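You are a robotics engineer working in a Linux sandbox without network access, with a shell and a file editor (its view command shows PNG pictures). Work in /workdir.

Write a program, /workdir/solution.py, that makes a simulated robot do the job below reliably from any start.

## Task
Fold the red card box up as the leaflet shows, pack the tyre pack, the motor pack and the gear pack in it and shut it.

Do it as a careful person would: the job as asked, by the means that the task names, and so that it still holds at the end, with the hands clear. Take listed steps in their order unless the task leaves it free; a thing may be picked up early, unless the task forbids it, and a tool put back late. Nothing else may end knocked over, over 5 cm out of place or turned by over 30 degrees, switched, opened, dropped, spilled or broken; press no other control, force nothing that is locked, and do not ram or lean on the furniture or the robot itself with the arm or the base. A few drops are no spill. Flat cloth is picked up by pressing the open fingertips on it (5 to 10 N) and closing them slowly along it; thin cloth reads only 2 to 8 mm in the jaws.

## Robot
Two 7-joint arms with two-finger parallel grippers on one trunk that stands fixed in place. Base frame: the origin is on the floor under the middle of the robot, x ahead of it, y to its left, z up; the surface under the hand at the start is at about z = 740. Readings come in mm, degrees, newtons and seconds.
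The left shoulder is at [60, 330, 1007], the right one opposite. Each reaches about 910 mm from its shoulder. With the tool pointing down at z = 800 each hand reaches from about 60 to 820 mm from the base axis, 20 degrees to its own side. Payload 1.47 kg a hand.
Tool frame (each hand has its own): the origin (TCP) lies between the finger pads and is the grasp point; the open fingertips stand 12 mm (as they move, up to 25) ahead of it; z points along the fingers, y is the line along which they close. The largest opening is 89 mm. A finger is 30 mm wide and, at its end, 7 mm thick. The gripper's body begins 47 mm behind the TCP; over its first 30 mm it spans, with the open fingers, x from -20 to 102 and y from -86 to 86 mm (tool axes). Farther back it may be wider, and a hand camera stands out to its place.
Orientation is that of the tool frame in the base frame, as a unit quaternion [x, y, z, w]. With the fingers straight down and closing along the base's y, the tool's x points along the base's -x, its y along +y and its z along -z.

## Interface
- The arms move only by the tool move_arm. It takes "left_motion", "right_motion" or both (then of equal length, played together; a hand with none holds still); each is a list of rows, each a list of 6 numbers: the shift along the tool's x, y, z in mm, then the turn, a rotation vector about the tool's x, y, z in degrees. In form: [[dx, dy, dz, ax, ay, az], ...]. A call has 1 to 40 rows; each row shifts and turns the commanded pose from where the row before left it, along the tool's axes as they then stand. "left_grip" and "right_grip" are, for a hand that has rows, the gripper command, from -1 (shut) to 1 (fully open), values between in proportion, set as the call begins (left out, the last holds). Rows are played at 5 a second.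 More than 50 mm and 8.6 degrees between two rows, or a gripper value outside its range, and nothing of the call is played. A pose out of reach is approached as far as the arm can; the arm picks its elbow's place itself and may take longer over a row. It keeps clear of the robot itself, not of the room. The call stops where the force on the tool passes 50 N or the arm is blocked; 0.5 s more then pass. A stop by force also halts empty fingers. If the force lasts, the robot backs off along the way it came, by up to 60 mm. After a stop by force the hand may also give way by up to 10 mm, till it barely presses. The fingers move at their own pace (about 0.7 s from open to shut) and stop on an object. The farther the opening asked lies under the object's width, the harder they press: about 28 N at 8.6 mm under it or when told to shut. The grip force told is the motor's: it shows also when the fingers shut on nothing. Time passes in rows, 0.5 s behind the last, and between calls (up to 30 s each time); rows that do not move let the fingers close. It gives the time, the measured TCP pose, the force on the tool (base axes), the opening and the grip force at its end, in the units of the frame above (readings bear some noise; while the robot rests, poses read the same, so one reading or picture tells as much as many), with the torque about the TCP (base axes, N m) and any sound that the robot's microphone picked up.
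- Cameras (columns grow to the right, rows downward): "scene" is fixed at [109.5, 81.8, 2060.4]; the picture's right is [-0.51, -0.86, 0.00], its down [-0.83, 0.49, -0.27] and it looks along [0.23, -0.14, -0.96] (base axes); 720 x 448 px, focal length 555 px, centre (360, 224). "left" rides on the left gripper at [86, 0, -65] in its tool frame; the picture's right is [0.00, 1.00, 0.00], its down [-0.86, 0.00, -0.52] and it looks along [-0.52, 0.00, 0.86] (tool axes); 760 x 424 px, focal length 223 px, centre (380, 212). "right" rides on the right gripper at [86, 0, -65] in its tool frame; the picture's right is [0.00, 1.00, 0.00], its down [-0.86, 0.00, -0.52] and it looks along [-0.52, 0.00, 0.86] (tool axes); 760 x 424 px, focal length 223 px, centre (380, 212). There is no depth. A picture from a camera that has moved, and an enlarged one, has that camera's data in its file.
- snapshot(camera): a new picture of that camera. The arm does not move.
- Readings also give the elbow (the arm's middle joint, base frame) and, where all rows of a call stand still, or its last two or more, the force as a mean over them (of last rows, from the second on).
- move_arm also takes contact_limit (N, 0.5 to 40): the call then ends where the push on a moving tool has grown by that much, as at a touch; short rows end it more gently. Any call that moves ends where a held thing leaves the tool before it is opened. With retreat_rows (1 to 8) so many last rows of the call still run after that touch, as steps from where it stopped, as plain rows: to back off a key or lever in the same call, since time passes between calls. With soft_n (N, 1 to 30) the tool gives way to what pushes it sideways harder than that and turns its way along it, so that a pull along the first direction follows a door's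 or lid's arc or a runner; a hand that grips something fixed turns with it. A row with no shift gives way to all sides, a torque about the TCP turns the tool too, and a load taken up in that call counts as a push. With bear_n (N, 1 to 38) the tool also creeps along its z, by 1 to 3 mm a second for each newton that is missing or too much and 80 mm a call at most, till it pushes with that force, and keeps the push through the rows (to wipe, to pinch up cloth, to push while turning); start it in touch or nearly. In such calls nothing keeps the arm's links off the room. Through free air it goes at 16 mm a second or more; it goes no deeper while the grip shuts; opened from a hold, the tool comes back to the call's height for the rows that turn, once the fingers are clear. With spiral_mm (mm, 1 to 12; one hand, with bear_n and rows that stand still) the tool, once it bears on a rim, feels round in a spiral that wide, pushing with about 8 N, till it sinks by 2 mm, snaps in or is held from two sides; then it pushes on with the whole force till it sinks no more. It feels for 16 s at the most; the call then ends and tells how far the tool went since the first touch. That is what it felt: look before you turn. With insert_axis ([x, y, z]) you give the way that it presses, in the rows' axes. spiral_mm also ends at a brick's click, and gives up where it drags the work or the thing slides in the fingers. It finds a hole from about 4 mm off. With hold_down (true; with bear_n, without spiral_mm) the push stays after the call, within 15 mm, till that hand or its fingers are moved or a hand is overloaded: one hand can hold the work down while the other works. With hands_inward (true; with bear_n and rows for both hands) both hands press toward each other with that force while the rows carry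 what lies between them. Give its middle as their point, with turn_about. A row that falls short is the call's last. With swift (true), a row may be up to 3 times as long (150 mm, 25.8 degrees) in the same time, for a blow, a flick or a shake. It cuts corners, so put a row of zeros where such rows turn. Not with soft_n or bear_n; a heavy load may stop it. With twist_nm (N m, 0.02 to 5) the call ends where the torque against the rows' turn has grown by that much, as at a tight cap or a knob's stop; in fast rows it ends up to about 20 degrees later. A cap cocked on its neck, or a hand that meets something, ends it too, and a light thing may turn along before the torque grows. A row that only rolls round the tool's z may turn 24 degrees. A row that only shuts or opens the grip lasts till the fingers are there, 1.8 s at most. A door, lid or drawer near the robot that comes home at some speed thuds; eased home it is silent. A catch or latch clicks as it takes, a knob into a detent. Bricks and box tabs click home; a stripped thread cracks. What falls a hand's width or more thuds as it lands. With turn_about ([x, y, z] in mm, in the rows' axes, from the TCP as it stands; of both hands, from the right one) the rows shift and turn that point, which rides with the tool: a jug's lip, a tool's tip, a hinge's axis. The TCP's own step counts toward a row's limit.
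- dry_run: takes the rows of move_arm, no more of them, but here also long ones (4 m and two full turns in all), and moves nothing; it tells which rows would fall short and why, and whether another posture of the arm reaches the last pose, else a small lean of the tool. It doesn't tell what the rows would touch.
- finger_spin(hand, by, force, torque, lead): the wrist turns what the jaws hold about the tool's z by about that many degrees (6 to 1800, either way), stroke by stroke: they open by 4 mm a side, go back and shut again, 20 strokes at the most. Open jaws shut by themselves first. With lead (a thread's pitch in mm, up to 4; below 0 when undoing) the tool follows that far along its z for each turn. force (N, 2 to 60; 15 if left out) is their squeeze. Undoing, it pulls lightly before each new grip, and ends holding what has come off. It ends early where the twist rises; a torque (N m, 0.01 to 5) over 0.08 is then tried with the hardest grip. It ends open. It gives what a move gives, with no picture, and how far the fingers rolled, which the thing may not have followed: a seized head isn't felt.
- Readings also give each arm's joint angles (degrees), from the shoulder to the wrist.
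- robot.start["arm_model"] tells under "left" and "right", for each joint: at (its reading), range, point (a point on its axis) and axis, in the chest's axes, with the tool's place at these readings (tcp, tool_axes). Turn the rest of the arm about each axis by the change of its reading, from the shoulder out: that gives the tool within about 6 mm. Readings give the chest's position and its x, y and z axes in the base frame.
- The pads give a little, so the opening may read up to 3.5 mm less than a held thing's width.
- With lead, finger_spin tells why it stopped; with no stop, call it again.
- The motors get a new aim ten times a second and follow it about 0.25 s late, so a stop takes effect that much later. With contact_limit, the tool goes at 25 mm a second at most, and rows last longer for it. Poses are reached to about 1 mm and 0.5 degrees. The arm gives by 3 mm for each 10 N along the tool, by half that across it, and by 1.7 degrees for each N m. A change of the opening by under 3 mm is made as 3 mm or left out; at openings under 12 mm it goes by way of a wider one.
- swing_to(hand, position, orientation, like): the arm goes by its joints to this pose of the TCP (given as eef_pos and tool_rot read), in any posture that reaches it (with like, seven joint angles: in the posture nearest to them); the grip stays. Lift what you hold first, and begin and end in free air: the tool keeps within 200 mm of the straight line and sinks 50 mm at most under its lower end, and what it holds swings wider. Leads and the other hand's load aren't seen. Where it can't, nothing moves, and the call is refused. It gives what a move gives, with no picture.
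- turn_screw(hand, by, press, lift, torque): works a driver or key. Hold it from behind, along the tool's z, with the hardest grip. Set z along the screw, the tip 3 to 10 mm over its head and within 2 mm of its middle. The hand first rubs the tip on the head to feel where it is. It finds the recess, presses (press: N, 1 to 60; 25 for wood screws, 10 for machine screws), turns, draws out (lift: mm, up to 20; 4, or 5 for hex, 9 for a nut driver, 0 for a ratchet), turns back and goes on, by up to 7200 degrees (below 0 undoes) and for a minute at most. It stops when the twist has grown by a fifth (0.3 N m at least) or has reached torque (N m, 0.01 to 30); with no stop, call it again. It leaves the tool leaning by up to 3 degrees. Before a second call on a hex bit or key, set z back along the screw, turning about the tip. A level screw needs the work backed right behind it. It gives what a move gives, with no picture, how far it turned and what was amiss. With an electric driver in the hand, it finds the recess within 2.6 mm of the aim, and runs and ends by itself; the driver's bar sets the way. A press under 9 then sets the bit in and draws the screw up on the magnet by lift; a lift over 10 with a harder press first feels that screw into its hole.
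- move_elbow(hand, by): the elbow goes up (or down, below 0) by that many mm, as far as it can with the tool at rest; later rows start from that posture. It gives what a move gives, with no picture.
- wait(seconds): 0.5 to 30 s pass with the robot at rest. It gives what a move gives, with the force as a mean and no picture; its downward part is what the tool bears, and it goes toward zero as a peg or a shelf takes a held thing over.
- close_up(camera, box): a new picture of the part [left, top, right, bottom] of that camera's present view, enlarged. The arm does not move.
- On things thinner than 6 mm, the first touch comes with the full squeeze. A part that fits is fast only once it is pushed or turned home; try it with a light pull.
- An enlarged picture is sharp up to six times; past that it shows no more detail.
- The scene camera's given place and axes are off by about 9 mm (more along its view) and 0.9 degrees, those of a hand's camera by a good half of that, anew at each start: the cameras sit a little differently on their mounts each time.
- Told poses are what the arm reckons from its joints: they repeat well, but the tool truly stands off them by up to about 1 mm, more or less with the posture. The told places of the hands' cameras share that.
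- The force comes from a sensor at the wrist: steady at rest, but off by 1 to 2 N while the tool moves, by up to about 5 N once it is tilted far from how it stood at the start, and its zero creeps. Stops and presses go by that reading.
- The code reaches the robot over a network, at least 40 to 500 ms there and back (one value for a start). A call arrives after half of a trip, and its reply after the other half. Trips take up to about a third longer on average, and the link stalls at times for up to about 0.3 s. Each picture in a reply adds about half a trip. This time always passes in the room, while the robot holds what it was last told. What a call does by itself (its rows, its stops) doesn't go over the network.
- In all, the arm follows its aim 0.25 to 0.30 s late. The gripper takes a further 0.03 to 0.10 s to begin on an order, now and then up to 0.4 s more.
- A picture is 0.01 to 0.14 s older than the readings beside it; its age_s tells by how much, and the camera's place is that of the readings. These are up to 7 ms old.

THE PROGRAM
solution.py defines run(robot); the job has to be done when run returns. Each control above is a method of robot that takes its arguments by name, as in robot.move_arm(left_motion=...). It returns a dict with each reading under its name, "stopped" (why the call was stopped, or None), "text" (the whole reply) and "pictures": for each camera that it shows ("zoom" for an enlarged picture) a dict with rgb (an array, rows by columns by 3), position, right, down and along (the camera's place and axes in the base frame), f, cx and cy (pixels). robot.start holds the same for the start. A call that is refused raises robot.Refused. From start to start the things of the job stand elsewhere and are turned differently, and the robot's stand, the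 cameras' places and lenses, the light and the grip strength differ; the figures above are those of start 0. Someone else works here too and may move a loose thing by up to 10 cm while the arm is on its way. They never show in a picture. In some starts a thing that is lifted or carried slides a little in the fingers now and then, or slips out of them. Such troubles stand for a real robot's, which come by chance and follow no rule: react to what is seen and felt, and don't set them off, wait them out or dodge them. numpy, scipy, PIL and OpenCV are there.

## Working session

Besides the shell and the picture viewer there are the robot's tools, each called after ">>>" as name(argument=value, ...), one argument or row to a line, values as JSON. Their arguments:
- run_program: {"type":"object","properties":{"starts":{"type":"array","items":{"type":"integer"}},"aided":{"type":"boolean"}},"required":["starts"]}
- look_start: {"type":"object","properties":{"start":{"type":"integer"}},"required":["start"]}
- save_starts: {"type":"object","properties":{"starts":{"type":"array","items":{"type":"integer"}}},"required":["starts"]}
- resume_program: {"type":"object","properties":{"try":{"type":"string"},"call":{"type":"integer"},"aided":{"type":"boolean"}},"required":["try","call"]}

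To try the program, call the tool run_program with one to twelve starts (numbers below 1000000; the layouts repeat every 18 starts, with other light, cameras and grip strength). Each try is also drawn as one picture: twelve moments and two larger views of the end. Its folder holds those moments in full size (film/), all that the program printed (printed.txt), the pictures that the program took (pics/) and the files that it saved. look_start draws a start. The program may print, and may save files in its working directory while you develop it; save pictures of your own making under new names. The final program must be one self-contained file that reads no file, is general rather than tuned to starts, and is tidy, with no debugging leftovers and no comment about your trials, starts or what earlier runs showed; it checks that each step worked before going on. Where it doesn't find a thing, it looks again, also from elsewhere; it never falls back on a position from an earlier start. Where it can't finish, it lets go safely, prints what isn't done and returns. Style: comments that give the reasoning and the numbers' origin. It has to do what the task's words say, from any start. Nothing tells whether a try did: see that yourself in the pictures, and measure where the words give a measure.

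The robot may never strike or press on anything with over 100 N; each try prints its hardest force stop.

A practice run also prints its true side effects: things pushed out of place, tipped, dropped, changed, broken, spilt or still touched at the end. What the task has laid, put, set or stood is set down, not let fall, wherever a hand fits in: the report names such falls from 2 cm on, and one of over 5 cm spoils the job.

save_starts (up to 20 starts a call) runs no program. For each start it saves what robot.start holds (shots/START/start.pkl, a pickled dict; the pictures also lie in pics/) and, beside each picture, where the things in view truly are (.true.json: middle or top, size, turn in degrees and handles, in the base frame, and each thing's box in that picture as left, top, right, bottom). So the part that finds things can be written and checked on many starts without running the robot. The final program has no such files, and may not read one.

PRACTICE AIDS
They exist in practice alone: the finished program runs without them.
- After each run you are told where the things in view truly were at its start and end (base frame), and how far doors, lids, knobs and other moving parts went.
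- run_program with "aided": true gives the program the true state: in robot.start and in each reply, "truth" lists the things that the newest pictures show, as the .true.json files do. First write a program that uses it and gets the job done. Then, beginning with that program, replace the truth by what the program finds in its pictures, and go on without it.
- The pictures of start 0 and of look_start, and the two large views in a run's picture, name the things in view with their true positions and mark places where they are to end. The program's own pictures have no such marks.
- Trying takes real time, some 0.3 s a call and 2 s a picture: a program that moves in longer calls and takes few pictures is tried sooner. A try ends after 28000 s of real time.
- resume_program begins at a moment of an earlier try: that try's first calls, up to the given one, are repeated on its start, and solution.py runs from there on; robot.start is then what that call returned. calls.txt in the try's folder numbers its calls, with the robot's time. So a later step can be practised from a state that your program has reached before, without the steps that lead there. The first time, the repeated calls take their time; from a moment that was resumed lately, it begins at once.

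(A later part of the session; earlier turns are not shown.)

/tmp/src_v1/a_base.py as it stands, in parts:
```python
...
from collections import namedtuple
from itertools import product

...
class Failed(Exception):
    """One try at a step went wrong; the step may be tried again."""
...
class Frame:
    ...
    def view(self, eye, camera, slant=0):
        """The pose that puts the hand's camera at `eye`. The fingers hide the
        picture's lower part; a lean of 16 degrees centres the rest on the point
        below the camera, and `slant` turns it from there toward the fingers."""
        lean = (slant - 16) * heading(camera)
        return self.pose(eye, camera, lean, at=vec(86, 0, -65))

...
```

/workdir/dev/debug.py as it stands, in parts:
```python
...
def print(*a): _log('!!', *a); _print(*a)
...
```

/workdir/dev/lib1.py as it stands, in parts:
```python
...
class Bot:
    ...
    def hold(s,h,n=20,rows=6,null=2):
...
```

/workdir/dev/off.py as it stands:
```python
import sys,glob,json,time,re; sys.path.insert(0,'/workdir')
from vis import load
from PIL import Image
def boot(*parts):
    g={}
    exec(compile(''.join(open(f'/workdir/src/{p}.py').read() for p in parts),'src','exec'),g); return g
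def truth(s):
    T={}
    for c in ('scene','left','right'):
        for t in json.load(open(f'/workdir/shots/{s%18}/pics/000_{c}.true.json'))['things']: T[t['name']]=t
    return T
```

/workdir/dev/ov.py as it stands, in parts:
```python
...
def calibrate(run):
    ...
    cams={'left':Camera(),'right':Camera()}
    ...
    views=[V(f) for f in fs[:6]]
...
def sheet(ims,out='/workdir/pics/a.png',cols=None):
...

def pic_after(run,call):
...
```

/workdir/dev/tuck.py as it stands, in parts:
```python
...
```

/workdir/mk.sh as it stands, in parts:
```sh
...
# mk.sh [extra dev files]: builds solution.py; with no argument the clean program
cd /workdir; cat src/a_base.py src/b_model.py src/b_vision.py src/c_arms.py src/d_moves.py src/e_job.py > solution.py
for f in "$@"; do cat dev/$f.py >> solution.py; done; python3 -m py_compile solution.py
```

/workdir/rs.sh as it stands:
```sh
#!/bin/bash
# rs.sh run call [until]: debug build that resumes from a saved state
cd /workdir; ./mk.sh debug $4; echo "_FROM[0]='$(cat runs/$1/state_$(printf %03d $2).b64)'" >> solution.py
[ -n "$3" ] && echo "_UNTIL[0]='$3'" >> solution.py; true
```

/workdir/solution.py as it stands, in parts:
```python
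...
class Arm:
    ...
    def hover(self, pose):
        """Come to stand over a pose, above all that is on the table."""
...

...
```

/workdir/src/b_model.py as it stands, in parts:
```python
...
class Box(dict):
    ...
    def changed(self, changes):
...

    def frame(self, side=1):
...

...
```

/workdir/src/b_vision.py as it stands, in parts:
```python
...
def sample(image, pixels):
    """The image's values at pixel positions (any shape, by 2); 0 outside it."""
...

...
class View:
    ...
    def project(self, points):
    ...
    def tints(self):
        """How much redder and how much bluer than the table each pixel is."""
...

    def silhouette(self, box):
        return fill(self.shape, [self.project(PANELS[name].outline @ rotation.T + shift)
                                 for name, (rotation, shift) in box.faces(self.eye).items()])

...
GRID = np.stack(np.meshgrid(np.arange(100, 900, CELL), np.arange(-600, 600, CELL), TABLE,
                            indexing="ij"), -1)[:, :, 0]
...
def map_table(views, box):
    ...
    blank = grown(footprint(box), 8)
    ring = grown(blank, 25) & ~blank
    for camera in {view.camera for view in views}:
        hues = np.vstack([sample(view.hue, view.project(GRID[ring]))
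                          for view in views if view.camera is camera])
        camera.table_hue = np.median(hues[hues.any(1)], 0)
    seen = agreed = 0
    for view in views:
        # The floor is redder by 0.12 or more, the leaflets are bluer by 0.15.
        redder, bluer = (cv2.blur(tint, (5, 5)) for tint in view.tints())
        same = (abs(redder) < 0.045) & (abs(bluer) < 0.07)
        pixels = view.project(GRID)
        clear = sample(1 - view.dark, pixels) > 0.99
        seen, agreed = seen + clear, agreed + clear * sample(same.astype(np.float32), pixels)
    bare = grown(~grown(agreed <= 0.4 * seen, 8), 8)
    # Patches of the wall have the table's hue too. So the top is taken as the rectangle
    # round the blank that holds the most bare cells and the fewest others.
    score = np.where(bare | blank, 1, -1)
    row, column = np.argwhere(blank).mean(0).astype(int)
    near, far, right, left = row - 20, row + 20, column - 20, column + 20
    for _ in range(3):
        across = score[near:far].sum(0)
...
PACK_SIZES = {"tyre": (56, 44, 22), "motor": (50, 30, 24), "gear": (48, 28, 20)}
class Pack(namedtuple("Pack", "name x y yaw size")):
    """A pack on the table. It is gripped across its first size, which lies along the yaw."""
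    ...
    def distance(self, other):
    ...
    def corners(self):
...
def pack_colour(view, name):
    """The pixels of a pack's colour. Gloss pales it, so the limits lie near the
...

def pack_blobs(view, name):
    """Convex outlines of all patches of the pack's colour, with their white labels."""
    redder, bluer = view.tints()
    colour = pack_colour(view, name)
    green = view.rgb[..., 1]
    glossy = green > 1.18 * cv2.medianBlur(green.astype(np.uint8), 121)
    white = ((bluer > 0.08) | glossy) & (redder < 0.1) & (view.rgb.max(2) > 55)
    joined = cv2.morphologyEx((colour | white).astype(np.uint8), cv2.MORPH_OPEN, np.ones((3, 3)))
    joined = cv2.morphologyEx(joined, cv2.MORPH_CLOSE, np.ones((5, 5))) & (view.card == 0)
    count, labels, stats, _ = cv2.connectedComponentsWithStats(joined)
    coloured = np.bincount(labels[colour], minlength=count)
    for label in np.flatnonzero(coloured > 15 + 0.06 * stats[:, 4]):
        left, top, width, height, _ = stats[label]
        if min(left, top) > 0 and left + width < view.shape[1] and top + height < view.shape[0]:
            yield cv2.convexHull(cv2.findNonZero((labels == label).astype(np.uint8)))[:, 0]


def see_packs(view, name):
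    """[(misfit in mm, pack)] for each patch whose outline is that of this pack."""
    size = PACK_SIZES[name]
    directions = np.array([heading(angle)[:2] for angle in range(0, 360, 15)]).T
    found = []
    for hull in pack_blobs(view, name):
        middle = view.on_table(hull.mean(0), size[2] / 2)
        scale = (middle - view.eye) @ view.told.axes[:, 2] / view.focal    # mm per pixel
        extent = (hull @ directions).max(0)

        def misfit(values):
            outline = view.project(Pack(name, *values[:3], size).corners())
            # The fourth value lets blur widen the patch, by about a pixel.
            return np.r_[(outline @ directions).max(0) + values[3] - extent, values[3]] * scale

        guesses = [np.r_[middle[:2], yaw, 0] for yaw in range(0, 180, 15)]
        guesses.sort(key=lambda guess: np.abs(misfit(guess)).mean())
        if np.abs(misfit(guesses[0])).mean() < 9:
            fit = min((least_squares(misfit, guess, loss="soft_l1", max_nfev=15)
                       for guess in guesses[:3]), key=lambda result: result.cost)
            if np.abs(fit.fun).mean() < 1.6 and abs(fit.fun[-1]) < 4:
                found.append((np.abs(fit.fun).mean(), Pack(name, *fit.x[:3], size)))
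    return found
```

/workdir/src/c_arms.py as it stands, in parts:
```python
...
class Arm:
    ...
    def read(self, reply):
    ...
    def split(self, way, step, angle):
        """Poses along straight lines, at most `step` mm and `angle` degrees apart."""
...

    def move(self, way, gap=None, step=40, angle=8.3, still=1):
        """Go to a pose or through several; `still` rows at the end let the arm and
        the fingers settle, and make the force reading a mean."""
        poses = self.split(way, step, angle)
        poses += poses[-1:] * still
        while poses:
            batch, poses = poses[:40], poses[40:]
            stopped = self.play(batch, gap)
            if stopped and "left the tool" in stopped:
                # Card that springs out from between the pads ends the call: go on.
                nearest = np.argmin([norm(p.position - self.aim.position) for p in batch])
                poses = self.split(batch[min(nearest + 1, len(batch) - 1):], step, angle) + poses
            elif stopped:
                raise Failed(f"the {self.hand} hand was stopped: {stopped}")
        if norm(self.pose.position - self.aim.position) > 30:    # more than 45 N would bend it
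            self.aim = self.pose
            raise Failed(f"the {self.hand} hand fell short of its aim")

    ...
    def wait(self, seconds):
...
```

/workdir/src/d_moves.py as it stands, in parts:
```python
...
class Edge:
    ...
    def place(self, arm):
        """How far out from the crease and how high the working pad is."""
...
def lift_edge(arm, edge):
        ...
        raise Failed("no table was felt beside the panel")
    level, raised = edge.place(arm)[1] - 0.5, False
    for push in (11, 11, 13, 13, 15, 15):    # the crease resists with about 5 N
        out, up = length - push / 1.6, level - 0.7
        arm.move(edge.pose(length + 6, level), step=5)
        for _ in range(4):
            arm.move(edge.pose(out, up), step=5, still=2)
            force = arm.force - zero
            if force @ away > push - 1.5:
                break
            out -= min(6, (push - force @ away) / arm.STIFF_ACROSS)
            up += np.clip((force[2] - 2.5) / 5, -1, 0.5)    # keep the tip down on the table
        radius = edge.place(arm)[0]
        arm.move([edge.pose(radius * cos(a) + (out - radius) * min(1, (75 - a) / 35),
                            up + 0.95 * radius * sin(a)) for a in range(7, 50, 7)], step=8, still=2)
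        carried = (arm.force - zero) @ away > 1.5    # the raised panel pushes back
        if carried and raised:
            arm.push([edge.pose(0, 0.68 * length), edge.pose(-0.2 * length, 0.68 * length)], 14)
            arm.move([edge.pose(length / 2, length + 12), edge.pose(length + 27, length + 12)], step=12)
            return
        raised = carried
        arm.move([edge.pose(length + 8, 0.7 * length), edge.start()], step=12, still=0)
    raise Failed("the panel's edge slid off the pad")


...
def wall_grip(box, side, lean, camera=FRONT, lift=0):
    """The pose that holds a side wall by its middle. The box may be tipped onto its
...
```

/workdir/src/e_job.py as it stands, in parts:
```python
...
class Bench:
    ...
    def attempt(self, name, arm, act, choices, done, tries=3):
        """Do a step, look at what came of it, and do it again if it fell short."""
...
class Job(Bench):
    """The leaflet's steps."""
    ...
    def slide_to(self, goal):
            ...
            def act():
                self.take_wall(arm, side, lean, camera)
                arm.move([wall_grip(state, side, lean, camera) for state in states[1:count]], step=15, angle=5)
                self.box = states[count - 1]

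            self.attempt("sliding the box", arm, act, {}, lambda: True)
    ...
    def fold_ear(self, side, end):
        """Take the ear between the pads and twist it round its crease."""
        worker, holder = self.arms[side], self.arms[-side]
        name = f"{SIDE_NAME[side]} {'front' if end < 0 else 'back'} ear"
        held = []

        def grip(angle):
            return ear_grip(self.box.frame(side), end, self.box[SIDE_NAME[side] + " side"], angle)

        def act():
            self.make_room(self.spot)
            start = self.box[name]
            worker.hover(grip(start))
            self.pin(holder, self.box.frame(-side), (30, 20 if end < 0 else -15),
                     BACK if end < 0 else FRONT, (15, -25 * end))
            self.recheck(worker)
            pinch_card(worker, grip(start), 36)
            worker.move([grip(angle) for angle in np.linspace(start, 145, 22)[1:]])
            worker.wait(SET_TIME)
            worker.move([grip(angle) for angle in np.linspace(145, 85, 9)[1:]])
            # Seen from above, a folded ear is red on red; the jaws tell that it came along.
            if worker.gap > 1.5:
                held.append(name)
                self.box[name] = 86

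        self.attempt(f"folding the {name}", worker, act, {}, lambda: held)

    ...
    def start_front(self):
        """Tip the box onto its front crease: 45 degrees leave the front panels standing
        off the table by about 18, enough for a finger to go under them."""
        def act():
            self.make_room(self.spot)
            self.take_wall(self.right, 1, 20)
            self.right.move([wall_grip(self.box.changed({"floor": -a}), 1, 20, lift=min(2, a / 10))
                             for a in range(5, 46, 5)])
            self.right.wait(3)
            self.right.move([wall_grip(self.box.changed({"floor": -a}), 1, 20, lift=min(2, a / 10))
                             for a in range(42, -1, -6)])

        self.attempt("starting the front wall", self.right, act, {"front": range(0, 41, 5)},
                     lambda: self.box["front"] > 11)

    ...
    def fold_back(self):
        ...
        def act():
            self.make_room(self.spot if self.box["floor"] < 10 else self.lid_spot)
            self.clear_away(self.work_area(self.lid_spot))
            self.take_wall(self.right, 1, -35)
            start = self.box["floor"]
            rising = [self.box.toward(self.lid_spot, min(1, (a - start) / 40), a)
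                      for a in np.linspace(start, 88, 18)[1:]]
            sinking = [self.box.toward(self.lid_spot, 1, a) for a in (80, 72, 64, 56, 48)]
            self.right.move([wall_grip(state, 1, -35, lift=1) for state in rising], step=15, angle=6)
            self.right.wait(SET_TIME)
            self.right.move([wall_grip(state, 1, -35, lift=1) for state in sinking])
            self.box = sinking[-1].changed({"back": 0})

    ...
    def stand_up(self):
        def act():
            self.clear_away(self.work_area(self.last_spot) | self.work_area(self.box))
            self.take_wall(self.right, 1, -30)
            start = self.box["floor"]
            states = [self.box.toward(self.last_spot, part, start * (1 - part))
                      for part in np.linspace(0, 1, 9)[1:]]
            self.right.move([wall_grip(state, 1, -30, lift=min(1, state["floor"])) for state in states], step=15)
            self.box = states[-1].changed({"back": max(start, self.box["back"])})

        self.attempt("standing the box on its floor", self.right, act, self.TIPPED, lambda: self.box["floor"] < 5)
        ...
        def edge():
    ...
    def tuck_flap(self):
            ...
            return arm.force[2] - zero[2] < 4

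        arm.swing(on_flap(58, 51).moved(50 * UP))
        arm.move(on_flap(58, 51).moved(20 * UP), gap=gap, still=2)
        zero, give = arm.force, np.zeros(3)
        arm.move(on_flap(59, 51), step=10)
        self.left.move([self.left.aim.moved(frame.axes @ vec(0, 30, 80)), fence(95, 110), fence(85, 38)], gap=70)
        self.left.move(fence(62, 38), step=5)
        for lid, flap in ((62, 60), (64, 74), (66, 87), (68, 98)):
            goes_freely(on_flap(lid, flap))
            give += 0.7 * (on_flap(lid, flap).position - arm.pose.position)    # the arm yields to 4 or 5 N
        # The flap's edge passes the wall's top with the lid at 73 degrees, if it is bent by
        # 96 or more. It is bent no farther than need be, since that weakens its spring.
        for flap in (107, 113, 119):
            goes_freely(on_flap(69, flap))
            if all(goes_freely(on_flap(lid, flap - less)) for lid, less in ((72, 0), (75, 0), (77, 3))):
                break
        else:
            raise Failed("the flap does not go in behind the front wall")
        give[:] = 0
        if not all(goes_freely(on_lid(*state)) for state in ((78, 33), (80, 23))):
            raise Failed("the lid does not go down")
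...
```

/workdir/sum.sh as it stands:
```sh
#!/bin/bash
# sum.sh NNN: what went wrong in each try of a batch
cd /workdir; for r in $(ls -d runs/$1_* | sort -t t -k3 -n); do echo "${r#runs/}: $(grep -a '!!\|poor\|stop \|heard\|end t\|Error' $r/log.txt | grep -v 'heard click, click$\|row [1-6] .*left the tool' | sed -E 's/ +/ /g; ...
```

```bash
cd /workdir; ./sum.sh 046 90; python3 dev/tuck.py 046; tail -8 runs/046_start30/log.txt | cut -c1-150; grep -a -n "took\|put " runs/046_start30/log.txt | cut -c1-150; head -8 runs/046_start13/log.txt | cut -c1-150; N=$(grep -a 'put the tyre' runs/046_start30/log.txt | head -1 | tr -d '[]' | cut -d' ' -f1); awk -v N=$N '$1>=N && $1<N+16' runs/046_start30/trace.txt | cut -c1-150
```

```text
046_start10: [513] end t=1049 FINAL back=87 lid=93 flap=86 fron=89 inne=98|
046_start11: [495] end t=968 FINAL fron=89 inne=97 back=87 lid=93 flap=86|
046_start13: [503] end t=1036 FINAL fron=89 inne=98 back=87 flap=86 lid=93|
046_start16: [483] end t=960 FINAL lid=93 flap=86 back=87 fron=89 inne=98|
046_start17: [263] stop  13 (right hand): the held thing left the tool|[314] stop  5 (left hand): the force on the tool passed its limit at 50 N (the readings|[517] end t=1210 FINAL lid=93 back=87 flap=86 fron=89 inne=97|
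046_start30: [399] !! packing the tyre pack: the fingers missed it|[434] !! Stopped: the tyre pack was not found. Not done: put the tyre pack in, put the mot|[435] end t=928 FINAL lid=-0 back=41 flap=49 fron=89 inne=98|
046_start40: [494] end t=1009 FINAL lid=93 back=87 flap=86 inne=98 fron=89|
046_start51: [21] !! setting the tyre pack aside: the fingers missed it|[25] !! setting the tyre pack aside: it is not where it was|[477] !! packing the gear pack: it had to be set out first|[543] end t=1170 FINAL back=87 lid=93 fron=89 flap=86 inne=98|
046_start10 68/92:2 69/99:2 72/101:2 74/101:1 76/101:1 81/91:0 83/91:2 93/86:9
046_start11 66/84:1 68/91:2 69/100:2 72/101:1 75/101:1 77/100:1 80/92:0 82/91:2 93/86:7
046_start13 68/80:2 70/88:2 71/97:2 74/98:2 77/99:1 78/98:1 81/91:1 82/91:3 93/86:8
046_start16 66/83:1 70/92:1 70/99:1 73/101:1 76/101:1 77/100:0 81/91:0 83/91:2 93/86:9
046_start17 66/68:2 68/78:2 71/87:2 72/98:2 74/98:2 77/99:2 78/98:1 82/91:1 83/91:3 93/86:10
046_start40 66/83:2 68/92:2 69/100:1 72/100:1 75/100:1 76/100:1 81/91:1 82/91:2 93/86:8
[377] == stand the box up
[379]   recheck q0.82 328 6 269 err [0.2 0.8 0. ]
[392]   look q0.77 380 -0 271 err [-0.4 -1.2  0.6] floo=1 fron=89 top=80 inne=99 back=41 flap=48 Rsi=93(90) Rfrea=85(90) Rbaea=85 Rwi=96 Lsi=88 Lfrea=
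[392] == put the tyre pack in
[399] !! packing the tyre pack: the fingers missed it
[406]   look q0.76 380 0 270 err [-0.3 -0.7  0.5] floo=0 fron=89 top=80 inne=99 back=41 flap=48 Rsi=92 Rfrea=85(90) Rbaea=85 Rwi=96 Lsi=87 Lfrea=80(90
[434] !! Stopped: the tyre pack was not found. Not done: put the tyre pack in, put the motor pack in, put the gear pack in, shut the lid.
[435] end t=928 FINAL lid=-0 back=41 flap=49 fron=89 inne=98
6:[21]   took tyre right gap 55.2 [ 392.4 -194.4    7.1] err [-0.6  1.6  0.1]
7:[28]   put tyre [ 300. -216.    0.] true ([300.0, -218.0, 751.0], 180.0, 0)
61:[392] == put the tyre pack in
64:[434] !! Stopped: the tyre pack was not found. Not done: put the tyre pack in, put the motor pack in, put the gear pack in, shut the lid.
[0] == find the blank and the packs
[14] survey 383 40 251 err [1.4 0.3 0.3] [('tyre', 414, -233), ('motor', 487, 282), ('gear', 558, 238)]
[14] spot {'x': 380, 'y': 108, 'yaw': -90}
[14] spot {'x': 380, 'y': 108, 'yaw': -90}
[14] spot {'x': 310, 'y': 96, 'yaw': -90}
[20]   took motor left gap 50.8 [485.8 282.7  36.9] err [-0.2  1.7  1.9]
[27]   put motor [484. 312.   0.] true ([483.0, 310.0, 752.0], 179.0, 0)
[33]   took gear left gap 48.0 [557.3 238.5  18.2] err [0.3 1.5 0.2]
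392 swing r R[339.7 -379.8 284. ] F[0.2 0.4 0.1] g88.8
393 swing r R[300.7 -216.3 190. ] F[0.4 0.3 0.1] g88.8
394 move_ r R[300.8 -216.4 190.2] F[0.5 0.2 0.3] g88.8
396 move_ r R[300. -216.6 75.9] F[0.5 0.3 0.4] g75.9 typa=(234, -176, 178, 0)
397 move_ r R[299.6 -216.2 29.6] F[0.3 0.3 0.2] g75.9
398 move_ r R[299.6 -216.2 29.6] F[0.4 0.2 0.4] g45.9
399 move_ r R[299.6 -216.2 29.6] F[0.4 0.5 0.3] g75.9
400 move_ r R[300.1 -216.3 189. ] F[0.2 0.1 0.1] g75.9
401 swing r R[407.1 13.5 235.5] F[-0.1 -0.1 0.2] g75.9
402 move_ r R[407.3 13.6 236.2] F[0.2 0.3 0.2] g88.8
404 swing r R[407.3 -144.5 197.4] F[-0.4 0.3 0.2] g88.8
406 swing r R[340.2 -379.8 285.2] F[0.3 0.4 -0.1] g88.8
407 swing r R[300.1 -215.7 190.1] F[0.4 0.1 0.1] g88.8Traceback (most recent call last):
  File "/workdir/dev/tuck.py", line 11, in <module>
    if int(l.split()[0])>int(m[1]) and r and l.split()[2]=='r' and int(st['lid'])>=66 and 'swing' not in l: F=r[1].split(); o.append('%s/%s:%.0f'%(st['lid'],st['flap'],float(F[2])))
                                                                       ~~^^^^^^^
KeyError: 'lid'
```

```bash
cd /workdir; awk '$1>=407' runs/046_start30/trace.txt | cut -c1-100; cat > dev/t13.py <<'EOF'
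import sys
from ov import *
run=sys.argv[1]; V,_=calibrate(run); name=sys.argv[2]; ims=[]
for c in map(int,sys.argv[3:]):
    v=V(pic_after(run,c)); im=v.rgb.astype('u1').copy()
    for h in pack_blobs(v,name): cv2.polylines(im,[h.astype('i4')],True,(255,0,255),1)
    print(c,[(round(m,2),round(p.x),round(p.y),round(p.yaw)) for m,p in see_packs(v,name)]); ims.append(im)
sheet(ims,cols=2)
EOF
cd dev; python3 t13.py 046_start30 tyre 403 405 409 411
```

```text
407 swing r R[300.1 -215.7 190.1] F[0.4 0.1 0.1] g88.8
408 move_ r R[300.2 -215.7 190.3] F[0.5 0.1 -0.1] g88.8
410 move_ r R[297.3 -116.2 189.9] F[0.3 0.2 0.1] g88.8
412 swing r R[400.2 -264.3 214.3] F[0.3 0.1 0.1] g88.8
414 swing r R[339.7 -380.4 284.7] F[0.4 0.2 0.3] g88.8
415 swing l L[400.7 264.6 213.1] F[0.6 -0.4 -0.6] g88.8
417 swing l L[340. 380.2 284.9] F[0.5 -0.5 0. ] g88.8
418 swing r R[519.8 -285.2 213.8] F[-0.1 0.2 0.2] g88.8
420 swing r R[339.4 -381. 285. ] F[0.6 0. 0.3] g88.8
421 swing l L[520.1 284.4 213.5] F[0.6 -0.7 -0.1] g88.8
423 swing l L[340.1 380.4 284.9] F[0.5 -0.6 -0.3] g88.8
424 swing r R[329. -324.9 213.9] F[0.4 0.1 0.2] g88.8
426 swing r R[339.6 -380.2 284.3] F[0.6 0.2 0.1] g88.8
427 swing l L[329.9 324.9 213.7] F[0.5 -1.1 -0.3] g88.8
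429 swing l L[340.1 380.7 284.1] F[0.6 -0.6 -0.5] g88.8
430 swing r R[449.5 -124.8 213.9] F[0.1 0.2 0.4] g88.8
432 swing r R[339.2 -381.3 284.6] F[0.5 0.2 0.3] g88.8
433 swing l L[450. 125. 213.5] F[0.4 -0.6 -0.4] g88.8
435 swing l L[340.2 380.8 285.3] F[0.5 -0.5 -0.4] g88.8
403 []
405 []
409 []
411 []
```

View /workdir/pics/a.png

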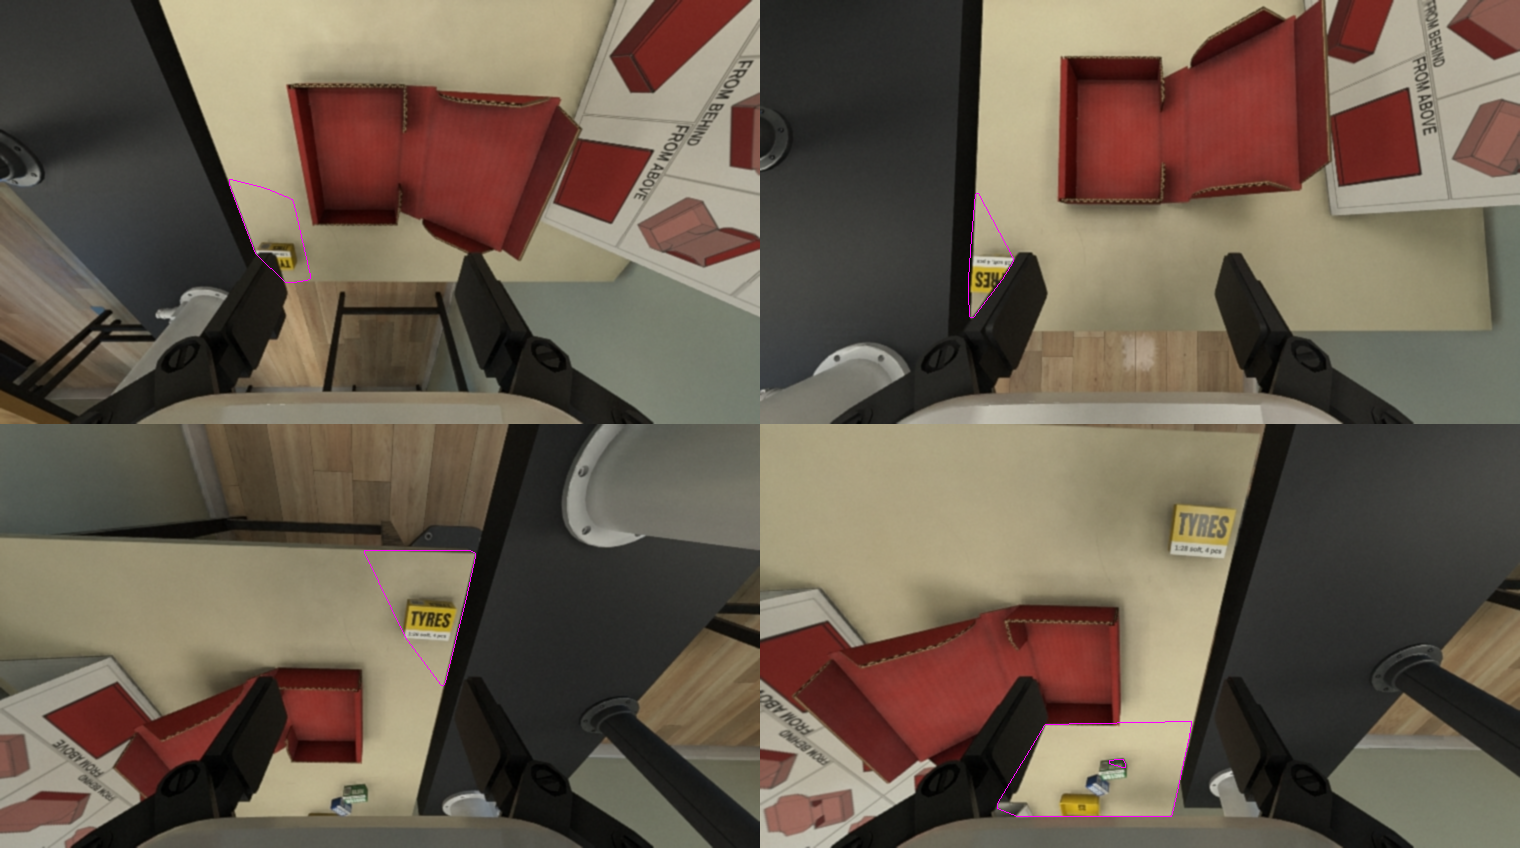

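```bash
cd /workdir; awk '($1>=258 && $1<=270) || ($1>=293 && $1<=318)' runs/046_start17/trace.txt | cut -c1-170; sed -n '/fold the back wall/,/right wing/p' runs/046_start17/log.txt | cut -c1-140; cat dev/t9.py
```

```text
258 swing r R[347.4 -85.2 189.6] F[-0.2 0.1 0.4] g0.0
260 move_ r R[348. -85.2 75. ] F[-0.2 0. 0.3] g30.0
261 move_ r R[374.2 -86. 38.1] F[0.1 -0.1 0.2] g30.0
262 move_ r R[374.1 -85.9 38.3] F[0. 0. 0.2] g2.8 recabo=(381, 0, -91, 0) Rsi=90
263 move_ r R[420. -86.9 78.8] F[-0.1 -0.1 0.2] g0.0 recabo=(383, -2, -89, 0) back=12 Lbaea=86 STOP
264 move_ r R[454.3 -87.3 71.4] F[0.3 -0.2 0. ] g0.0
265 wait 
266 move_ r R[402. -87. 78.3] F[0. -0.1 0.3] g0.0
267 move_ r R[402.1 -86.9 190.3] F[0. -0.2 0.1] g0.0
268 swing r R[386.4 13.3 236.5] F[0. -0.1 0.4] g0.0
269 move_ r R[386.2 13.1 235.6] F[0.1 -0.1 0.3] g88.8
293 move_ l L[490.1 14.4 31. ] F[-1.1 0. 0.2] g0.0 recabo=(376, 1, -91, 44) back=44
294 move_ l L[490.6 14.4 23.4] F[-13.8 9.3 35.9] g0.0 recabo=(376, 0, -91, 44)
295 move_ l L[490.2 14.7 23.4] F[-2.5 0.7 36.5] g0.0 recabo=(375, 0, -91, 43) back=42
297 move_ r L[490.2 14.7 23.4] F[-2.7 0.9 36.5] g0.0 R[599.7 -25. 33. ] F[0.2 0. 0.3] g33.5 recabo=(375, 0, -91, 42)
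298 move_ r L[490.2 14.7 23.4] F[-2.5 0.9 36.4] g0.0 R[599.6 -24.6 29.2] F[0.1 0. 0.4] g33.5 STOP
299 move_ r L[490.2 14.7 23.4] F[-2.6 0.7 36.3] g0.0 R[599.5 -24.6 29.1] F[-0.1 -0.5 2.3] g33.5
300 move_ r L[490.2 14.7 23.4] F[-2.9 0.9 36.7] g0.0 R[592.8 -24.4 30.5] F[10.5 1.8 0.4] g35.6 flap=3
301 move_ r L[490.1 14.6 23.4] F[-2.7 0.8 36.4] g0.0 R[576.9 -23.3 50.5] F[0. 0. 0.3] g33.5 recabo=(375, 1, -91, 42) flap=15
302 move_ r L[490.1 14.6 23.4] F[-3. 1. 36.7] g0.0 R[599.7 -24.4 32.6] F[0.1 0. 0.4] g33.5
303 move_ r L[490.1 14.6 23.4] F[-2.6 0.8 36.3] g0.0 R[599.5 -24.4 29. ] F[-0.1 -0.4 1.6] g33.5
304 move_ r L[490.1 14.6 23.4] F[-2.9 0.8 36.5] g0.0 R[591. -24. 30.4] F[7.5 0.7 1.7] g35.2 flap=18
305 move_ r L[490.1 14.6 23.4] F[-2.9 0.9 36.7] g0.0 R[590. -24.3 31.7] F[10. 1.1 2. ] g35.6 flap=20
306 move_ r L[489.8 14.4 23.6] F[-3.1 0.9 36.6] g0.0 R[577.9 -23.8 49.2] F[5. 0.5 0.5] g34.8 flap=58
307 move_ r L[489.8 14.4 23.6] F[-2.8 0.9 36.5] g0.0 R[599.8 -24.5 33.1] F[0.3 0.1 0.4] g33.5 flap=28
308 move_ r L[489.8 14.4 23.6] F[-2.8 0.9 36.3] g0.0 R[599.6 -24.8 29.2] F[-0.5 -0.7 2.9] g33.5
309 move_ r L[489.8 14.4 23.6] F[-3. 1. 36.4] g0.0 R[588.1 -24.4 29.3] F[4.5 -0.4 1.8] g34.8
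310 move_ r L[489.8 14.4 23.6] F[-3.1 0.8 36.6] g0.0 R[584.9 -24.2 31.9] F[7.7 0. 3.4] g35.2 flap=37
311 move_ r L[489.8 14.4 23.6] F[-3. 0.9 36.5] g0.0 R[579.4 -24.3 30.7] F[6.2 -0.5 3. ] g34.8 flap=49
312 move_ r L[489.8 14.4 23.6] F[-3. 0.9 36.4] g0.0 R[573.8 -24.1 30.4] F[6. 0. 2.8] g34.8 flap=60
313 move_ r L[489.8 14.4 23.6] F[-3.3 0.9 36.4] g0.0 R[563.7 -23.7 33.7] F[4.3 0.1 -4. ] g34.8 flap=78
314 move_ r R[562.4 -24.6 44.6] F[1.8 -0.2 0.1] g34.0 recabo=(367, 2, -92, 41) Rwi=1 back=41 flap=72 Lwi=1 STOP
315 move_ r L[489.7 14.4 24.6] F[-1.7 0.5 3.6] g0.0 R[620.3 -25.3 72.6] F[0. 0.1 0.3] g33.5 flap=44
316 move_ r R[620.4 -25.4 191.1] F[0. 0.1 0.2] g33.5
317 move_ l L[489.1 15.3 52.7] F[-0.8 0.1 -0.2] g0.0
318 move_ l L[489.2 15.5 190.7] F[-1. -0.1 -0.1] g0.0
[257] == fold the back wall
[259]   recheck q0.89 381 1 269 err [0.  0.4 0.3]
[263]     stop stopped in row 13 (right hand): the held thing left the tool; the commanded pose is now th
[273]   look q0.79 382 -1 271 err [-0.6  1.3  0.3] floo=-0 fron=89 top=80 inne=99 back=12 Rsi=89 Rfrea=85(90) Rbaea=84 Lsi=91 Lfrea=85(90) L
[275]   recheck q0.80 383 -0 271 err [-0.   1.7  0.2]
[290]   look q0.78 359 -0 269 err [-0.4  1.2  0.3] floo=45 fron=89 top=80 inne=99 back=0 Rsi=88 Rfrea=85(90) Rbaea=84(86) Lsi=91 Lfrea=86(90
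[290] == fold the flap
[295]   press left [-2.5  0.7 36.5] z 23.4
[296]   recheck q0.82 359 3 268 err [ 0.2  2.8 -0.8]
[314]     stop stopped in row 5 (left hand): the force on the tool passed its limit at 50 N (the readings
[325]   look q0.80 351 4 268 err [-0.5  1.2  0. ] floo=40 fron=89 top=80 inne=99 back=0 flap=42 Rsi=88 Rfrea=85(90) Rbaea=84(86) Lsi=91 Lfre
[325] == fold the right wing
from ov import *
import pickle
for s in range(12):
    class R: start=pickle.load(open(f'shots/{s}/start.pkl','rb'))
    J=Job(R); F=iter([f for f in sorted(glob.glob(f'runs/036_start{s}/pics/*.png')) if '/000_' not in f])
    J.overview=lambda arm,*a: View(load(next(F)),arm.camera); t=time.time()
    J.survey(); T=truth(s)
    print(s,[ (n[0],round(np.hypot(p.x-T[n+' pack']['centre'][0],p.y-T[n+' pack']['centre'][1]),1),round(wrap(p.yaw-T[n+' pack']['yaw'],180))) for n,p in J.packs.items() if n+' pack' in T],'%.1f'%(time.time()-t))
```

```bash
cd /workdir; cat > dev/t14.py <<'EOF'
"pack detection on the pictures of aided runs, against the trace's truth"
import sys,re
from ov import *
from multiprocessing import Pool
def one(run):
    V,_=calibrate(run)
    calls=[int(l.split()[0]) for l in open(f'/workdir/runs/{run}/calls.txt') if 'snapshot' in l]
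    fs=[f for f in sorted(glob.glob(f'/workdir/runs/{run}/pics/*.png'),key=lambda f:int(f.split('/')[-1].split('_')[0])) if '/000_' not in f]
    ev=[(int(l.split()[0]),k,eval(v)) for l in open(f'/workdir/runs/{run}/trace.txt') for k,v in re.findall(r' (typa|mopa|gepa)=(\([^)]*\))',l)]
    n=ok=0; bad=[]; errs=[]; fp=[]
    for i,(c,f) in enumerate(zip(calls,fs)):
        if 6<i<len(fs)-34 and i%4: continue
        num=int(f.split('/')[-1].split('_')[0]); v=V(num)
        for name in PACK_SIZES:
            e=[x for x in ev if x[1]==name[:2]+'pa']; past=[x for x in e if x[0]<=c+1]; t=(past[-1] if past else e[0])[2]
            last=e[-1][2]
            if np.hypot(t[0]-last[0],t[1]-last[1])<15 and abs(t[1])<175 and c>350 and abs(t[0]-400)<80 and 'not found' not in open(f'/workdir/runs/{run}/log.txt').read(): continue
            p=Pack(name,*t[:3],PACK_SIZES[name]); px=v.project(p.corners()); mid=px.mean(0)
            d=norm(p.frame().origin-v.eye)
            vis=px[:,0].min()>15 and px[:,0].max()<745 and px[:,1].min()>15 and px[:,1].max()<(245 if 170<mid[0]<590 else 300) and d<430
            found=see_packs(v,name); near=[q for m,q in found if q.distance(p)<12]
            fp+=[(num,name,round(q.x),round(q.y)) for m,q in found if q.distance(p)>=12]
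            if vis:
                n+=1; ok+=bool(near)
                if near: errs.append(min((m,q.distance(p)) for m,q in found if q.distance(p)<12)[1])
                else: bad.append((num,name[0]))
    print(run,'%d/%d'%(ok,n),'err %.1f max %.1f'%(np.mean(errs),np.max(errs)),'miss',' '.join('%d%s'%b for b in bad),'fp',len(fp),fp[:3],flush=True)
runs=[r.split('/')[-1] for a in sys.argv[1:] for r in sorted(glob.glob(f'/workdir/runs/{a}*'))]
Pool(2).map(one,runs,1)
EOF
cd dev; time python3 t14.py 046 045_start32 045_start33
```

```text
046_start11 15/16 err 2.5 max 4.4 miss 426t fp 0 []
046_start10 15/15 err 1.5 max 3.4 miss  fp 0 []
046_start13 20/23 err 1.7 max 2.6 miss 316m 370m 370g fp 0 []
046_start16 18/18 err 1.6 max 4.8 miss  fp 0 []
046_start17 20/23 err 1.3 max 2.6 miss 305t 322t 452t fp 0 []
046_start30 12/19 err 2.4 max 3.9 miss 146t 446t 461t 463t 465t 471t 477t fp 1 [(446, 'tyre', 300, -216)]
046_start40 11/11 err 1.5 max 2.2 miss  fp 0 []
046_start51 14/15 err 2.1 max 5.5 miss 22t fp 1 [(22, 'tyre', 468, -51)]
045_start32 16/17 err 2.1 max 3.5 miss 493m fp 0 []
045_start33 21/30 err 2.3 max 5.3 miss 395t 522t 522m 544m 544g 546t 549t 551m 551g fp 0 []
real	0m28.235s
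user	0m53.578s
sys	0m0.644s
```

```bash
cd /workdir; python3 - <<'EOF'
p='src/b_vision.py'; s=open(p).read()
a=s.index("def pack_blobs"); b=s.index("def see_packs")
s=s[:a]+'''def pack_blobs(view, name):
    """Convex outlines of all patches of the pack's colour, with their white labels.
    A label is bluer than the table, or, where gloss hides that, brighter than it."""
    redder, bluer = view.tints()
    colour = pack_colour(view, name)
    green, table = view.rgb[..., 1], view.table_like()
    around = cv2.blur(green * table, (121, 121)) / (cv2.blur(table, (121, 121)) + 1e-3)
    neutral = (redder < 0.1) & (view.rgb.max(2) > 55)
    hulls = {}
    for white in (bluer > 0.08, (bluer > 0.08) | (green > 1.18 * around)):
        joined = (colour | white & neutral).astype(np.uint8)
        joined = cv2.morphologyEx(joined, cv2.MORPH_OPEN, np.ones((3, 3)))
        joined = cv2.morphologyEx(joined, cv2.MORPH_CLOSE, np.ones((5, 5))) & (view.card == 0)
        count, labels, stats, _ = cv2.connectedComponentsWithStats(joined)
        coloured = np.bincount(labels[colour], minlength=count)
        for label in np.flatnonzero(coloured > 15 + 0.06 * stats[:, 4]):
            left, top, width, height, _ = stats[label]
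            if min(left, top) > 0 and left + width < view.shape[1] and top + height < view.shape[0]:
                pixels = cv2.findNonZero((labels == label).astype(np.uint8))
                hulls[left, top, width, height] = cv2.convexHull(pixels)[:, 0]
    return hulls.values()


'''+s[b:]
s=s.replace('''    def silhouette(self, box):''','''    def table_like(self):
        """1 where the hue is the table's. The floor is redder by 0.12 or more, the
        leaflets are bluer by 0.15."""
        redder, bluer = (cv2.blur(tint, (5, 5)) for tint in self.tints())
        return ((abs(redder) < 0.045) & (abs(bluer) < 0.07)) * (1 - self.dark)

    def silhouette(self, box):''')
a=s.index("        # The floor is redder by 0.12 or more, the leaflets are bluer by 0.15.\n        redder"); b=s.index("        pixels = view.project(GRID)\n        clear")
s=s[:a]+s[b:]
s=s.replace("sample(same.astype(np.float32), pixels)","sample(view.table_like(), pixels)")
open(p,'w').write(s)

p='src/d_moves.py'; s=open(p).read()
s=s.replace('''            if force @ away > push - 1.5:
                break
''','''            under = edge.place(arm)[0] < length - 7    # the tip has slid beneath the panel
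            if force @ away > push - 1.5 or under:
                break
''').replace("        if carried and raised:","        if carried and (raised or under):")
open(p,'w').write(s)

p='src/c_arms.py'; s=open(p).read()
s=s.replace('''    def move(self, way, gap=None, step=40, angle=8.3, still=1):
        """Go to a pose or through several; `still` rows at the end let the arm and
        the fingers settle, and make the force reading a mean."""
''','''    def move(self, way, gap=None, step=40, angle=8.3, still=1, holding=False):
        """Go to a pose or through several; `still` rows at the end let the arm and
        the fingers settle, and make the force reading a mean. With `holding`, the
        move fails if the jaws lose what they hold."""
''').replace('''            if stopped and "left the tool" in stopped:
''','''            if stopped and "left the tool" in stopped and not holding:
''')
open(p,'w').write(s)

p='src/e_job.py'; s=open(p).read()
s=s.replace('''                arm.move([wall_grip(state, side, lean, camera) for state in states[1:count]], step=15, angle=5)
''','''                arm.move([wall_grip(state, side, lean, camera) for state in states[1:count]],
                         step=15, angle=5, holding=True)
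''')
s=s.replace('''            worker.move([grip(angle) for angle in np.linspace(start, 145, 22)[1:]])
''','''            worker.move([grip(angle) for angle in np.linspace(start, 145, 22)[1:]], holding=True)
''')
a=s.index("            self.right.move([wall_grip(self.box.changed({\"floor\": -a})"); b=s.index('        self.attempt("starting the front wall"')
s=s[:a]+'''            poses = [wall_grip(self.box.changed({"floor": -angle}), 1, 20, lift=min(2, angle / 10))
                     for angle in range(0, 46, 5)]
            self.right.move(poses[1:], holding=True)
            self.right.wait(3)
            self.right.move(poses[-2::-1], holding=True)

'''+s[b:]
s=s.replace('''            self.right.move([wall_grip(state, 1, -35, lift=1) for state in rising], step=15, angle=6)
''','''            self.right.move([wall_grip(state, 1, -35, lift=1) for state in rising], step=15, angle=6, holding=True)
''').replace('''for state in sinking])
''','''for state in sinking], holding=True)
''').replace('''            self.right.move([wall_grip(state, 1, -30, lift=min(1, state["floor"])) for state in states], step=15)
''','''            self.right.move([wall_grip(state, 1, -30, lift=min(1, state["floor"])) for state in states],
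                            step=15, holding=True)
''')
open(p,'w').write(s)
EOF
cd dev; time python3 t14.py 046 045_start32 045_start33
```

```text
046_start11 15/16 err 2.5 max 4.4 miss 426t fp 0 []
046_start10 15/15 err 1.5 max 3.4 miss  fp 0 []
046_start13 21/23 err 1.8 max 3.2 miss 370m 370g fp 0 []
046_start16 18/18 err 1.6 max 4.8 miss  fp 0 []
046_start17 23/23 err 1.2 max 2.6 miss  fp 0 []
046_start30 18/19 err 2.0 max 3.8 miss 446t fp 1 [(446, 'tyre', 300, -216)]
046_start40 11/11 err 1.5 max 2.2 miss  fp 0 []
046_start51 14/15 err 2.1 max 5.6 miss 22t fp 1 [(22, 'tyre', 468, -51)]
045_start32 17/17 err 2.1 max 3.5 miss  fp 0 []
045_start33 22/30 err 2.4 max 5.3 miss 395t 522t 544m 544g 546t 549t 551m 551g fp 1 [(363, 'motor', 810, -409)]
real	0m27.565s
user	0m53.080s
sys	0m0.648s
```

```bash
cd /workdir/dev; cat > t15.py <<'EOF'
import sys
from ov import *
ims=[]; Vs={}
for a in sys.argv[1:]:
    run,num,name=a.split(':')
    if run not in Vs: Vs[run]=calibrate(run)[0]
    v=Vs[run](int(num)); im=v.rgb.astype('u1').copy()
    for h in pack_blobs(v,name): cv2.polylines(im,[h.astype('i4')],True,(255,0,255),1)
    ims.append(im)
sheet(ims,cols=2)
EOF
python3 t15.py 045_start33:395:tyre 045_start33:544:motor 046_start13:370:motor 046_start11:426:tyre
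```

```text
(no output)
```

View /workdir/pics/a.png

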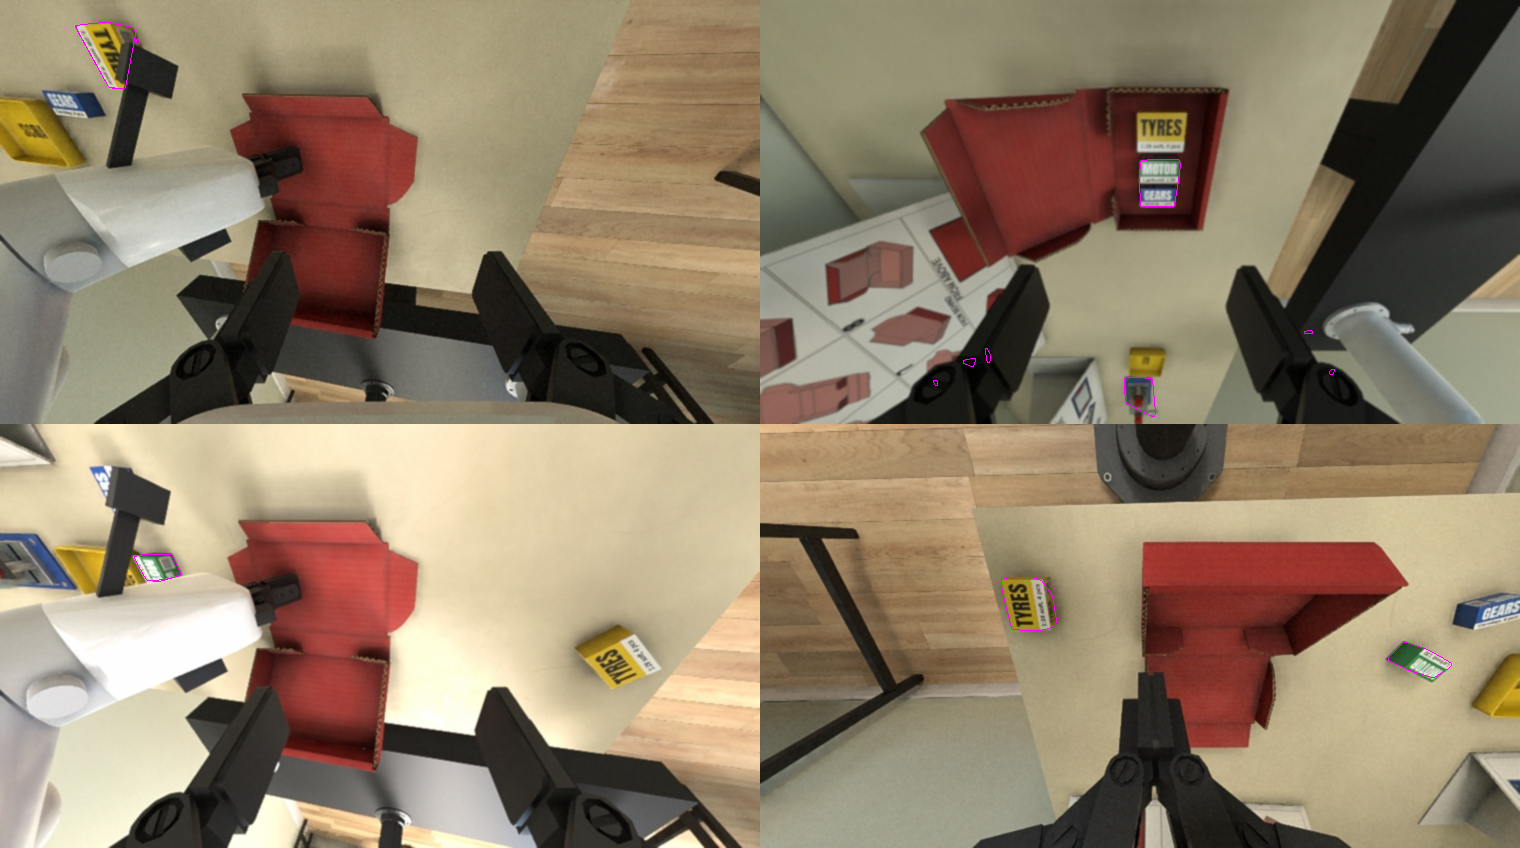

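```bash
cd /workdir; python3 - <<'EOF'
p='src/e_job.py'; s=open(p).read()
s=s.replace('''        held = []

        def grip(angle):''','''        # An ear that got away half-way lies red on red. The open jaws cover 27 degrees
        # to either side, so further tries feel for it.
        held, starts = [], cycle((self.box[name], 25, 60))

        def grip(angle):''').replace('''            start = self.box[name]
            worker.hover(grip(start))''','''            start = next(starts)
            worker.hover(grip(start))''').replace('''{}, lambda: held)''','''{}, lambda: held, tries=6)''')
open(p,'w').write(s)
p='src/a_base.py'; s=open(p).read()
s=s.replace("from itertools import product","from itertools import cycle, product")
open(p,'w').write(s)
EOF
ls runs/046_start11/ | tr '\n' ' '; grep -a == runs/046_start11/log.txt | tr '\n' ' '
cat > dev/sab1.py <<'EOF'
_t0 = Job.tuck_flap; _c = [0]
def _tf(s):
    _c[0] += 1
    if _c[0] == 1:
        mv = s.right.move; n = [0]
        def m(*a, **k):
            n[0] += 1; mv(*a, **k)
            if n[0] == 7: raise Failed('sabotage')
        s.right.move = m
        try: _t0(s)
        finally: del s.right.move
    else: _t0(s)
Job.tuck_flap = _tf
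EOF
./rs.sh 046_start11 $(grep -a '== shut' runs/046_start11/log.txt | tr -d '[]' | cut -d' ' -f1) "" sab1; sed -i 's/for flap in (107, 113, 119):/for flap in (92, 104, 116):/; s/((62, 60), (64, 74), (66, 87), (68, 98))/((62, 60), (64, 74), (66, 84), (68, 88))/' solution.py
```

```text
calls.txt film film.png log.txt pics printed.txt solution.py state_000.b64 state_028.b64 state_108.b64 state_133.b64 state_157.b64 state_174.b64 state_212.b64 state_236.b64 state_260.b64 state_277.b64 state_307.b64 state_340.b64 state_374.b64 state_389.b64 state_412.b64 state_435.b64 state_458.b64 trace.txt [0] == find the blank and the packs [28] == fold the sides [108] == fold the right front ear [133] == fold the left front ear [157] == start the front wall [174] == lock the front wall [212] == fold the right back ear [236] == fold the left back ear [260] == fold the back wall [277] == fold the flap [307] == fold the right wing [340] == fold the left wing [374] == stand the box up [389] == put the tyre pack in [412] == put the motor pack in [435] == put the gear pack in [458] == shut the lid 
```

>>> resume_program(
  try="046_start11",
  call=458,
  aided=true,
)

```text
start 11: the program ran to its end; ended at 1020 s after 66 calls; force stops 0; side effects: none; picture: runs/047_start11/film.png
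truly, at the start (base frame, mm): red card box middle [460.0, 82.0, 741.0], turned -90.0 degrees; tyre pack middle [387.0, -100.0, 751.0], turned 141.0 degrees; red card box inside top [462.0, 82.0, 743.0], turned -90.0 degrees; motor pack middle [476.0, 269.0, 752.0], turned -117.0 degrees; gear pack middle [412.0, 325.0, 750.0], turned 105.0 degrees; red card box right front ear middle [376.0, -24.0, 741.0], turned to -0.0 degrees (shut 90.0, open 0.0); red card box right side middle [460.0, -25.0, 741.0], turned to 0.0 degrees (shut 90.0, open 0.0); red card box left front ear middle [377.0, 190.0, 741.0], turned to -0.0 degrees (shut 90.0, open 0.0); red card box left side middle [461.0, 189.0, 741.0], turned to 0.0 degrees (shut 90.0, open 0.0); red card box front wall middle [378.0, 83.0, 741.0], turned to -0.0 degrees (shut 90.0, open 0.0); red card box wall top middle [354.0, 83.0, 741.0], turned to -0.0 degrees (shut 90.0, open 0.0); red card box inner wall middle [331.0, 83.0, 741.0], turned to 0.0 degrees (shut 90.0, open 0.0); red card box right back ear middle [541.0, -25.0, 741.0], turned to 0.0 degrees (shut 90.0, open 0.0); red card box left back ear middle [542.0, 189.0, 741.0], turned to 0.0 degrees (shut 90.0, open 0.0); red card box back wall middle [543.0, 82.0, 741.0], turned to -0.0 degrees (shut 90.0, open 0.0); red card box right lid wing middle [622.0, -16.0, 741.0], turned to 0.0 degrees (shut 90.0, open 0.0)
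truly, at the end (base frame, mm): red card box middle [365.0, 5.0, 741.0], turned -90.0 degrees; tyre pack middle [367.0, -36.0, 754.0], turned 179.0 degrees; red card box inside top [367.0, 5.0, 743.0], turned -90.0 degrees; motor pack middle [366.0, 9.0, 755.0], turned 179.0 degrees; gear pack middle [366.0, 55.0, 753.0], turned 180.0 degrees; scrap tray middle [520.0, 450.0, 751.0], turned -93.0 degrees; red thumb nut middle [540.0, 587.0, 791.0], turned -90.0 degrees; red card box left side middle [365.0, 91.0, 762.0], turned to 89.0 degrees (shut 90.0, open 0.0); red card box left lid wing middle [370.0, 85.0, 768.0], turned to 95.0 degrees (shut 90.0, open 0.0); red card box right side middle [364.0, -82.0, 762.0], turned to 90.5 degrees (shut 90.0, open 0.0); red card box right lid wing middle [369.0, -76.0, 768.0], turned to 96.3 degrees (shut 90.0, open 0.0); red card box left front ear middle [307.0, 66.0, 762.0], turned to 89.5 degrees (shut 90.0, open 0.0); drive gear middle [540.0, 628.0, 764.0], turned -84.0 degrees; red card box left back ear middle [424.0, 68.0, 762.0], turned to 89.2 degrees (shut 90.0, open 0.0); red card box right front ear middle [306.0, -56.0, 762.0], turned to 89.5 degrees (shut 90.0, open 0.0); gearbox cover middle [540.0, 655.0, 767.0], turned -90.0 degrees
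truly, parts that move: red card box right front ear turns from 90 (shut) to 0 (open) degrees: -0 at the start, -39.3 to 144.6 on the way, 89.5 at the end; red card box right side turns from 90 (shut) to 0 (open) degrees: 0 at the start, 0 to 149 on the way, 90.5 at the end; red card box left front ear turns from 90 (shut) to 0 (open) degrees: -0 at the start, -32.5 to 145.2 on the way, 89.5 at the end; red card box left side turns from 90 (shut) to 0 (open) degrees: 0 at the start, 0 to 147.5 on the way, 89 at the end; red card box front wall turns from 90 (shut) to 0 (open) degrees: -0 at the start, -0 to 90.8 on the way, 89.4 at the end; red card box wall top turns from 90 (shut) to 0 (open) degrees: -0 at the start, -0 to 98.7 on the way, 83.2 at the end; red card box inner wall turns from 90 (shut) to 0 (open) degrees: 0 at the start, 0 to 108.7 on the way, 97 at the end; red card box right back ear turns from 90 (shut) to 0 (open) degrees: 0 at the start, -39.2 to 145.1 on the way, 89.3 at the end
shutting the lid: sabotage
```

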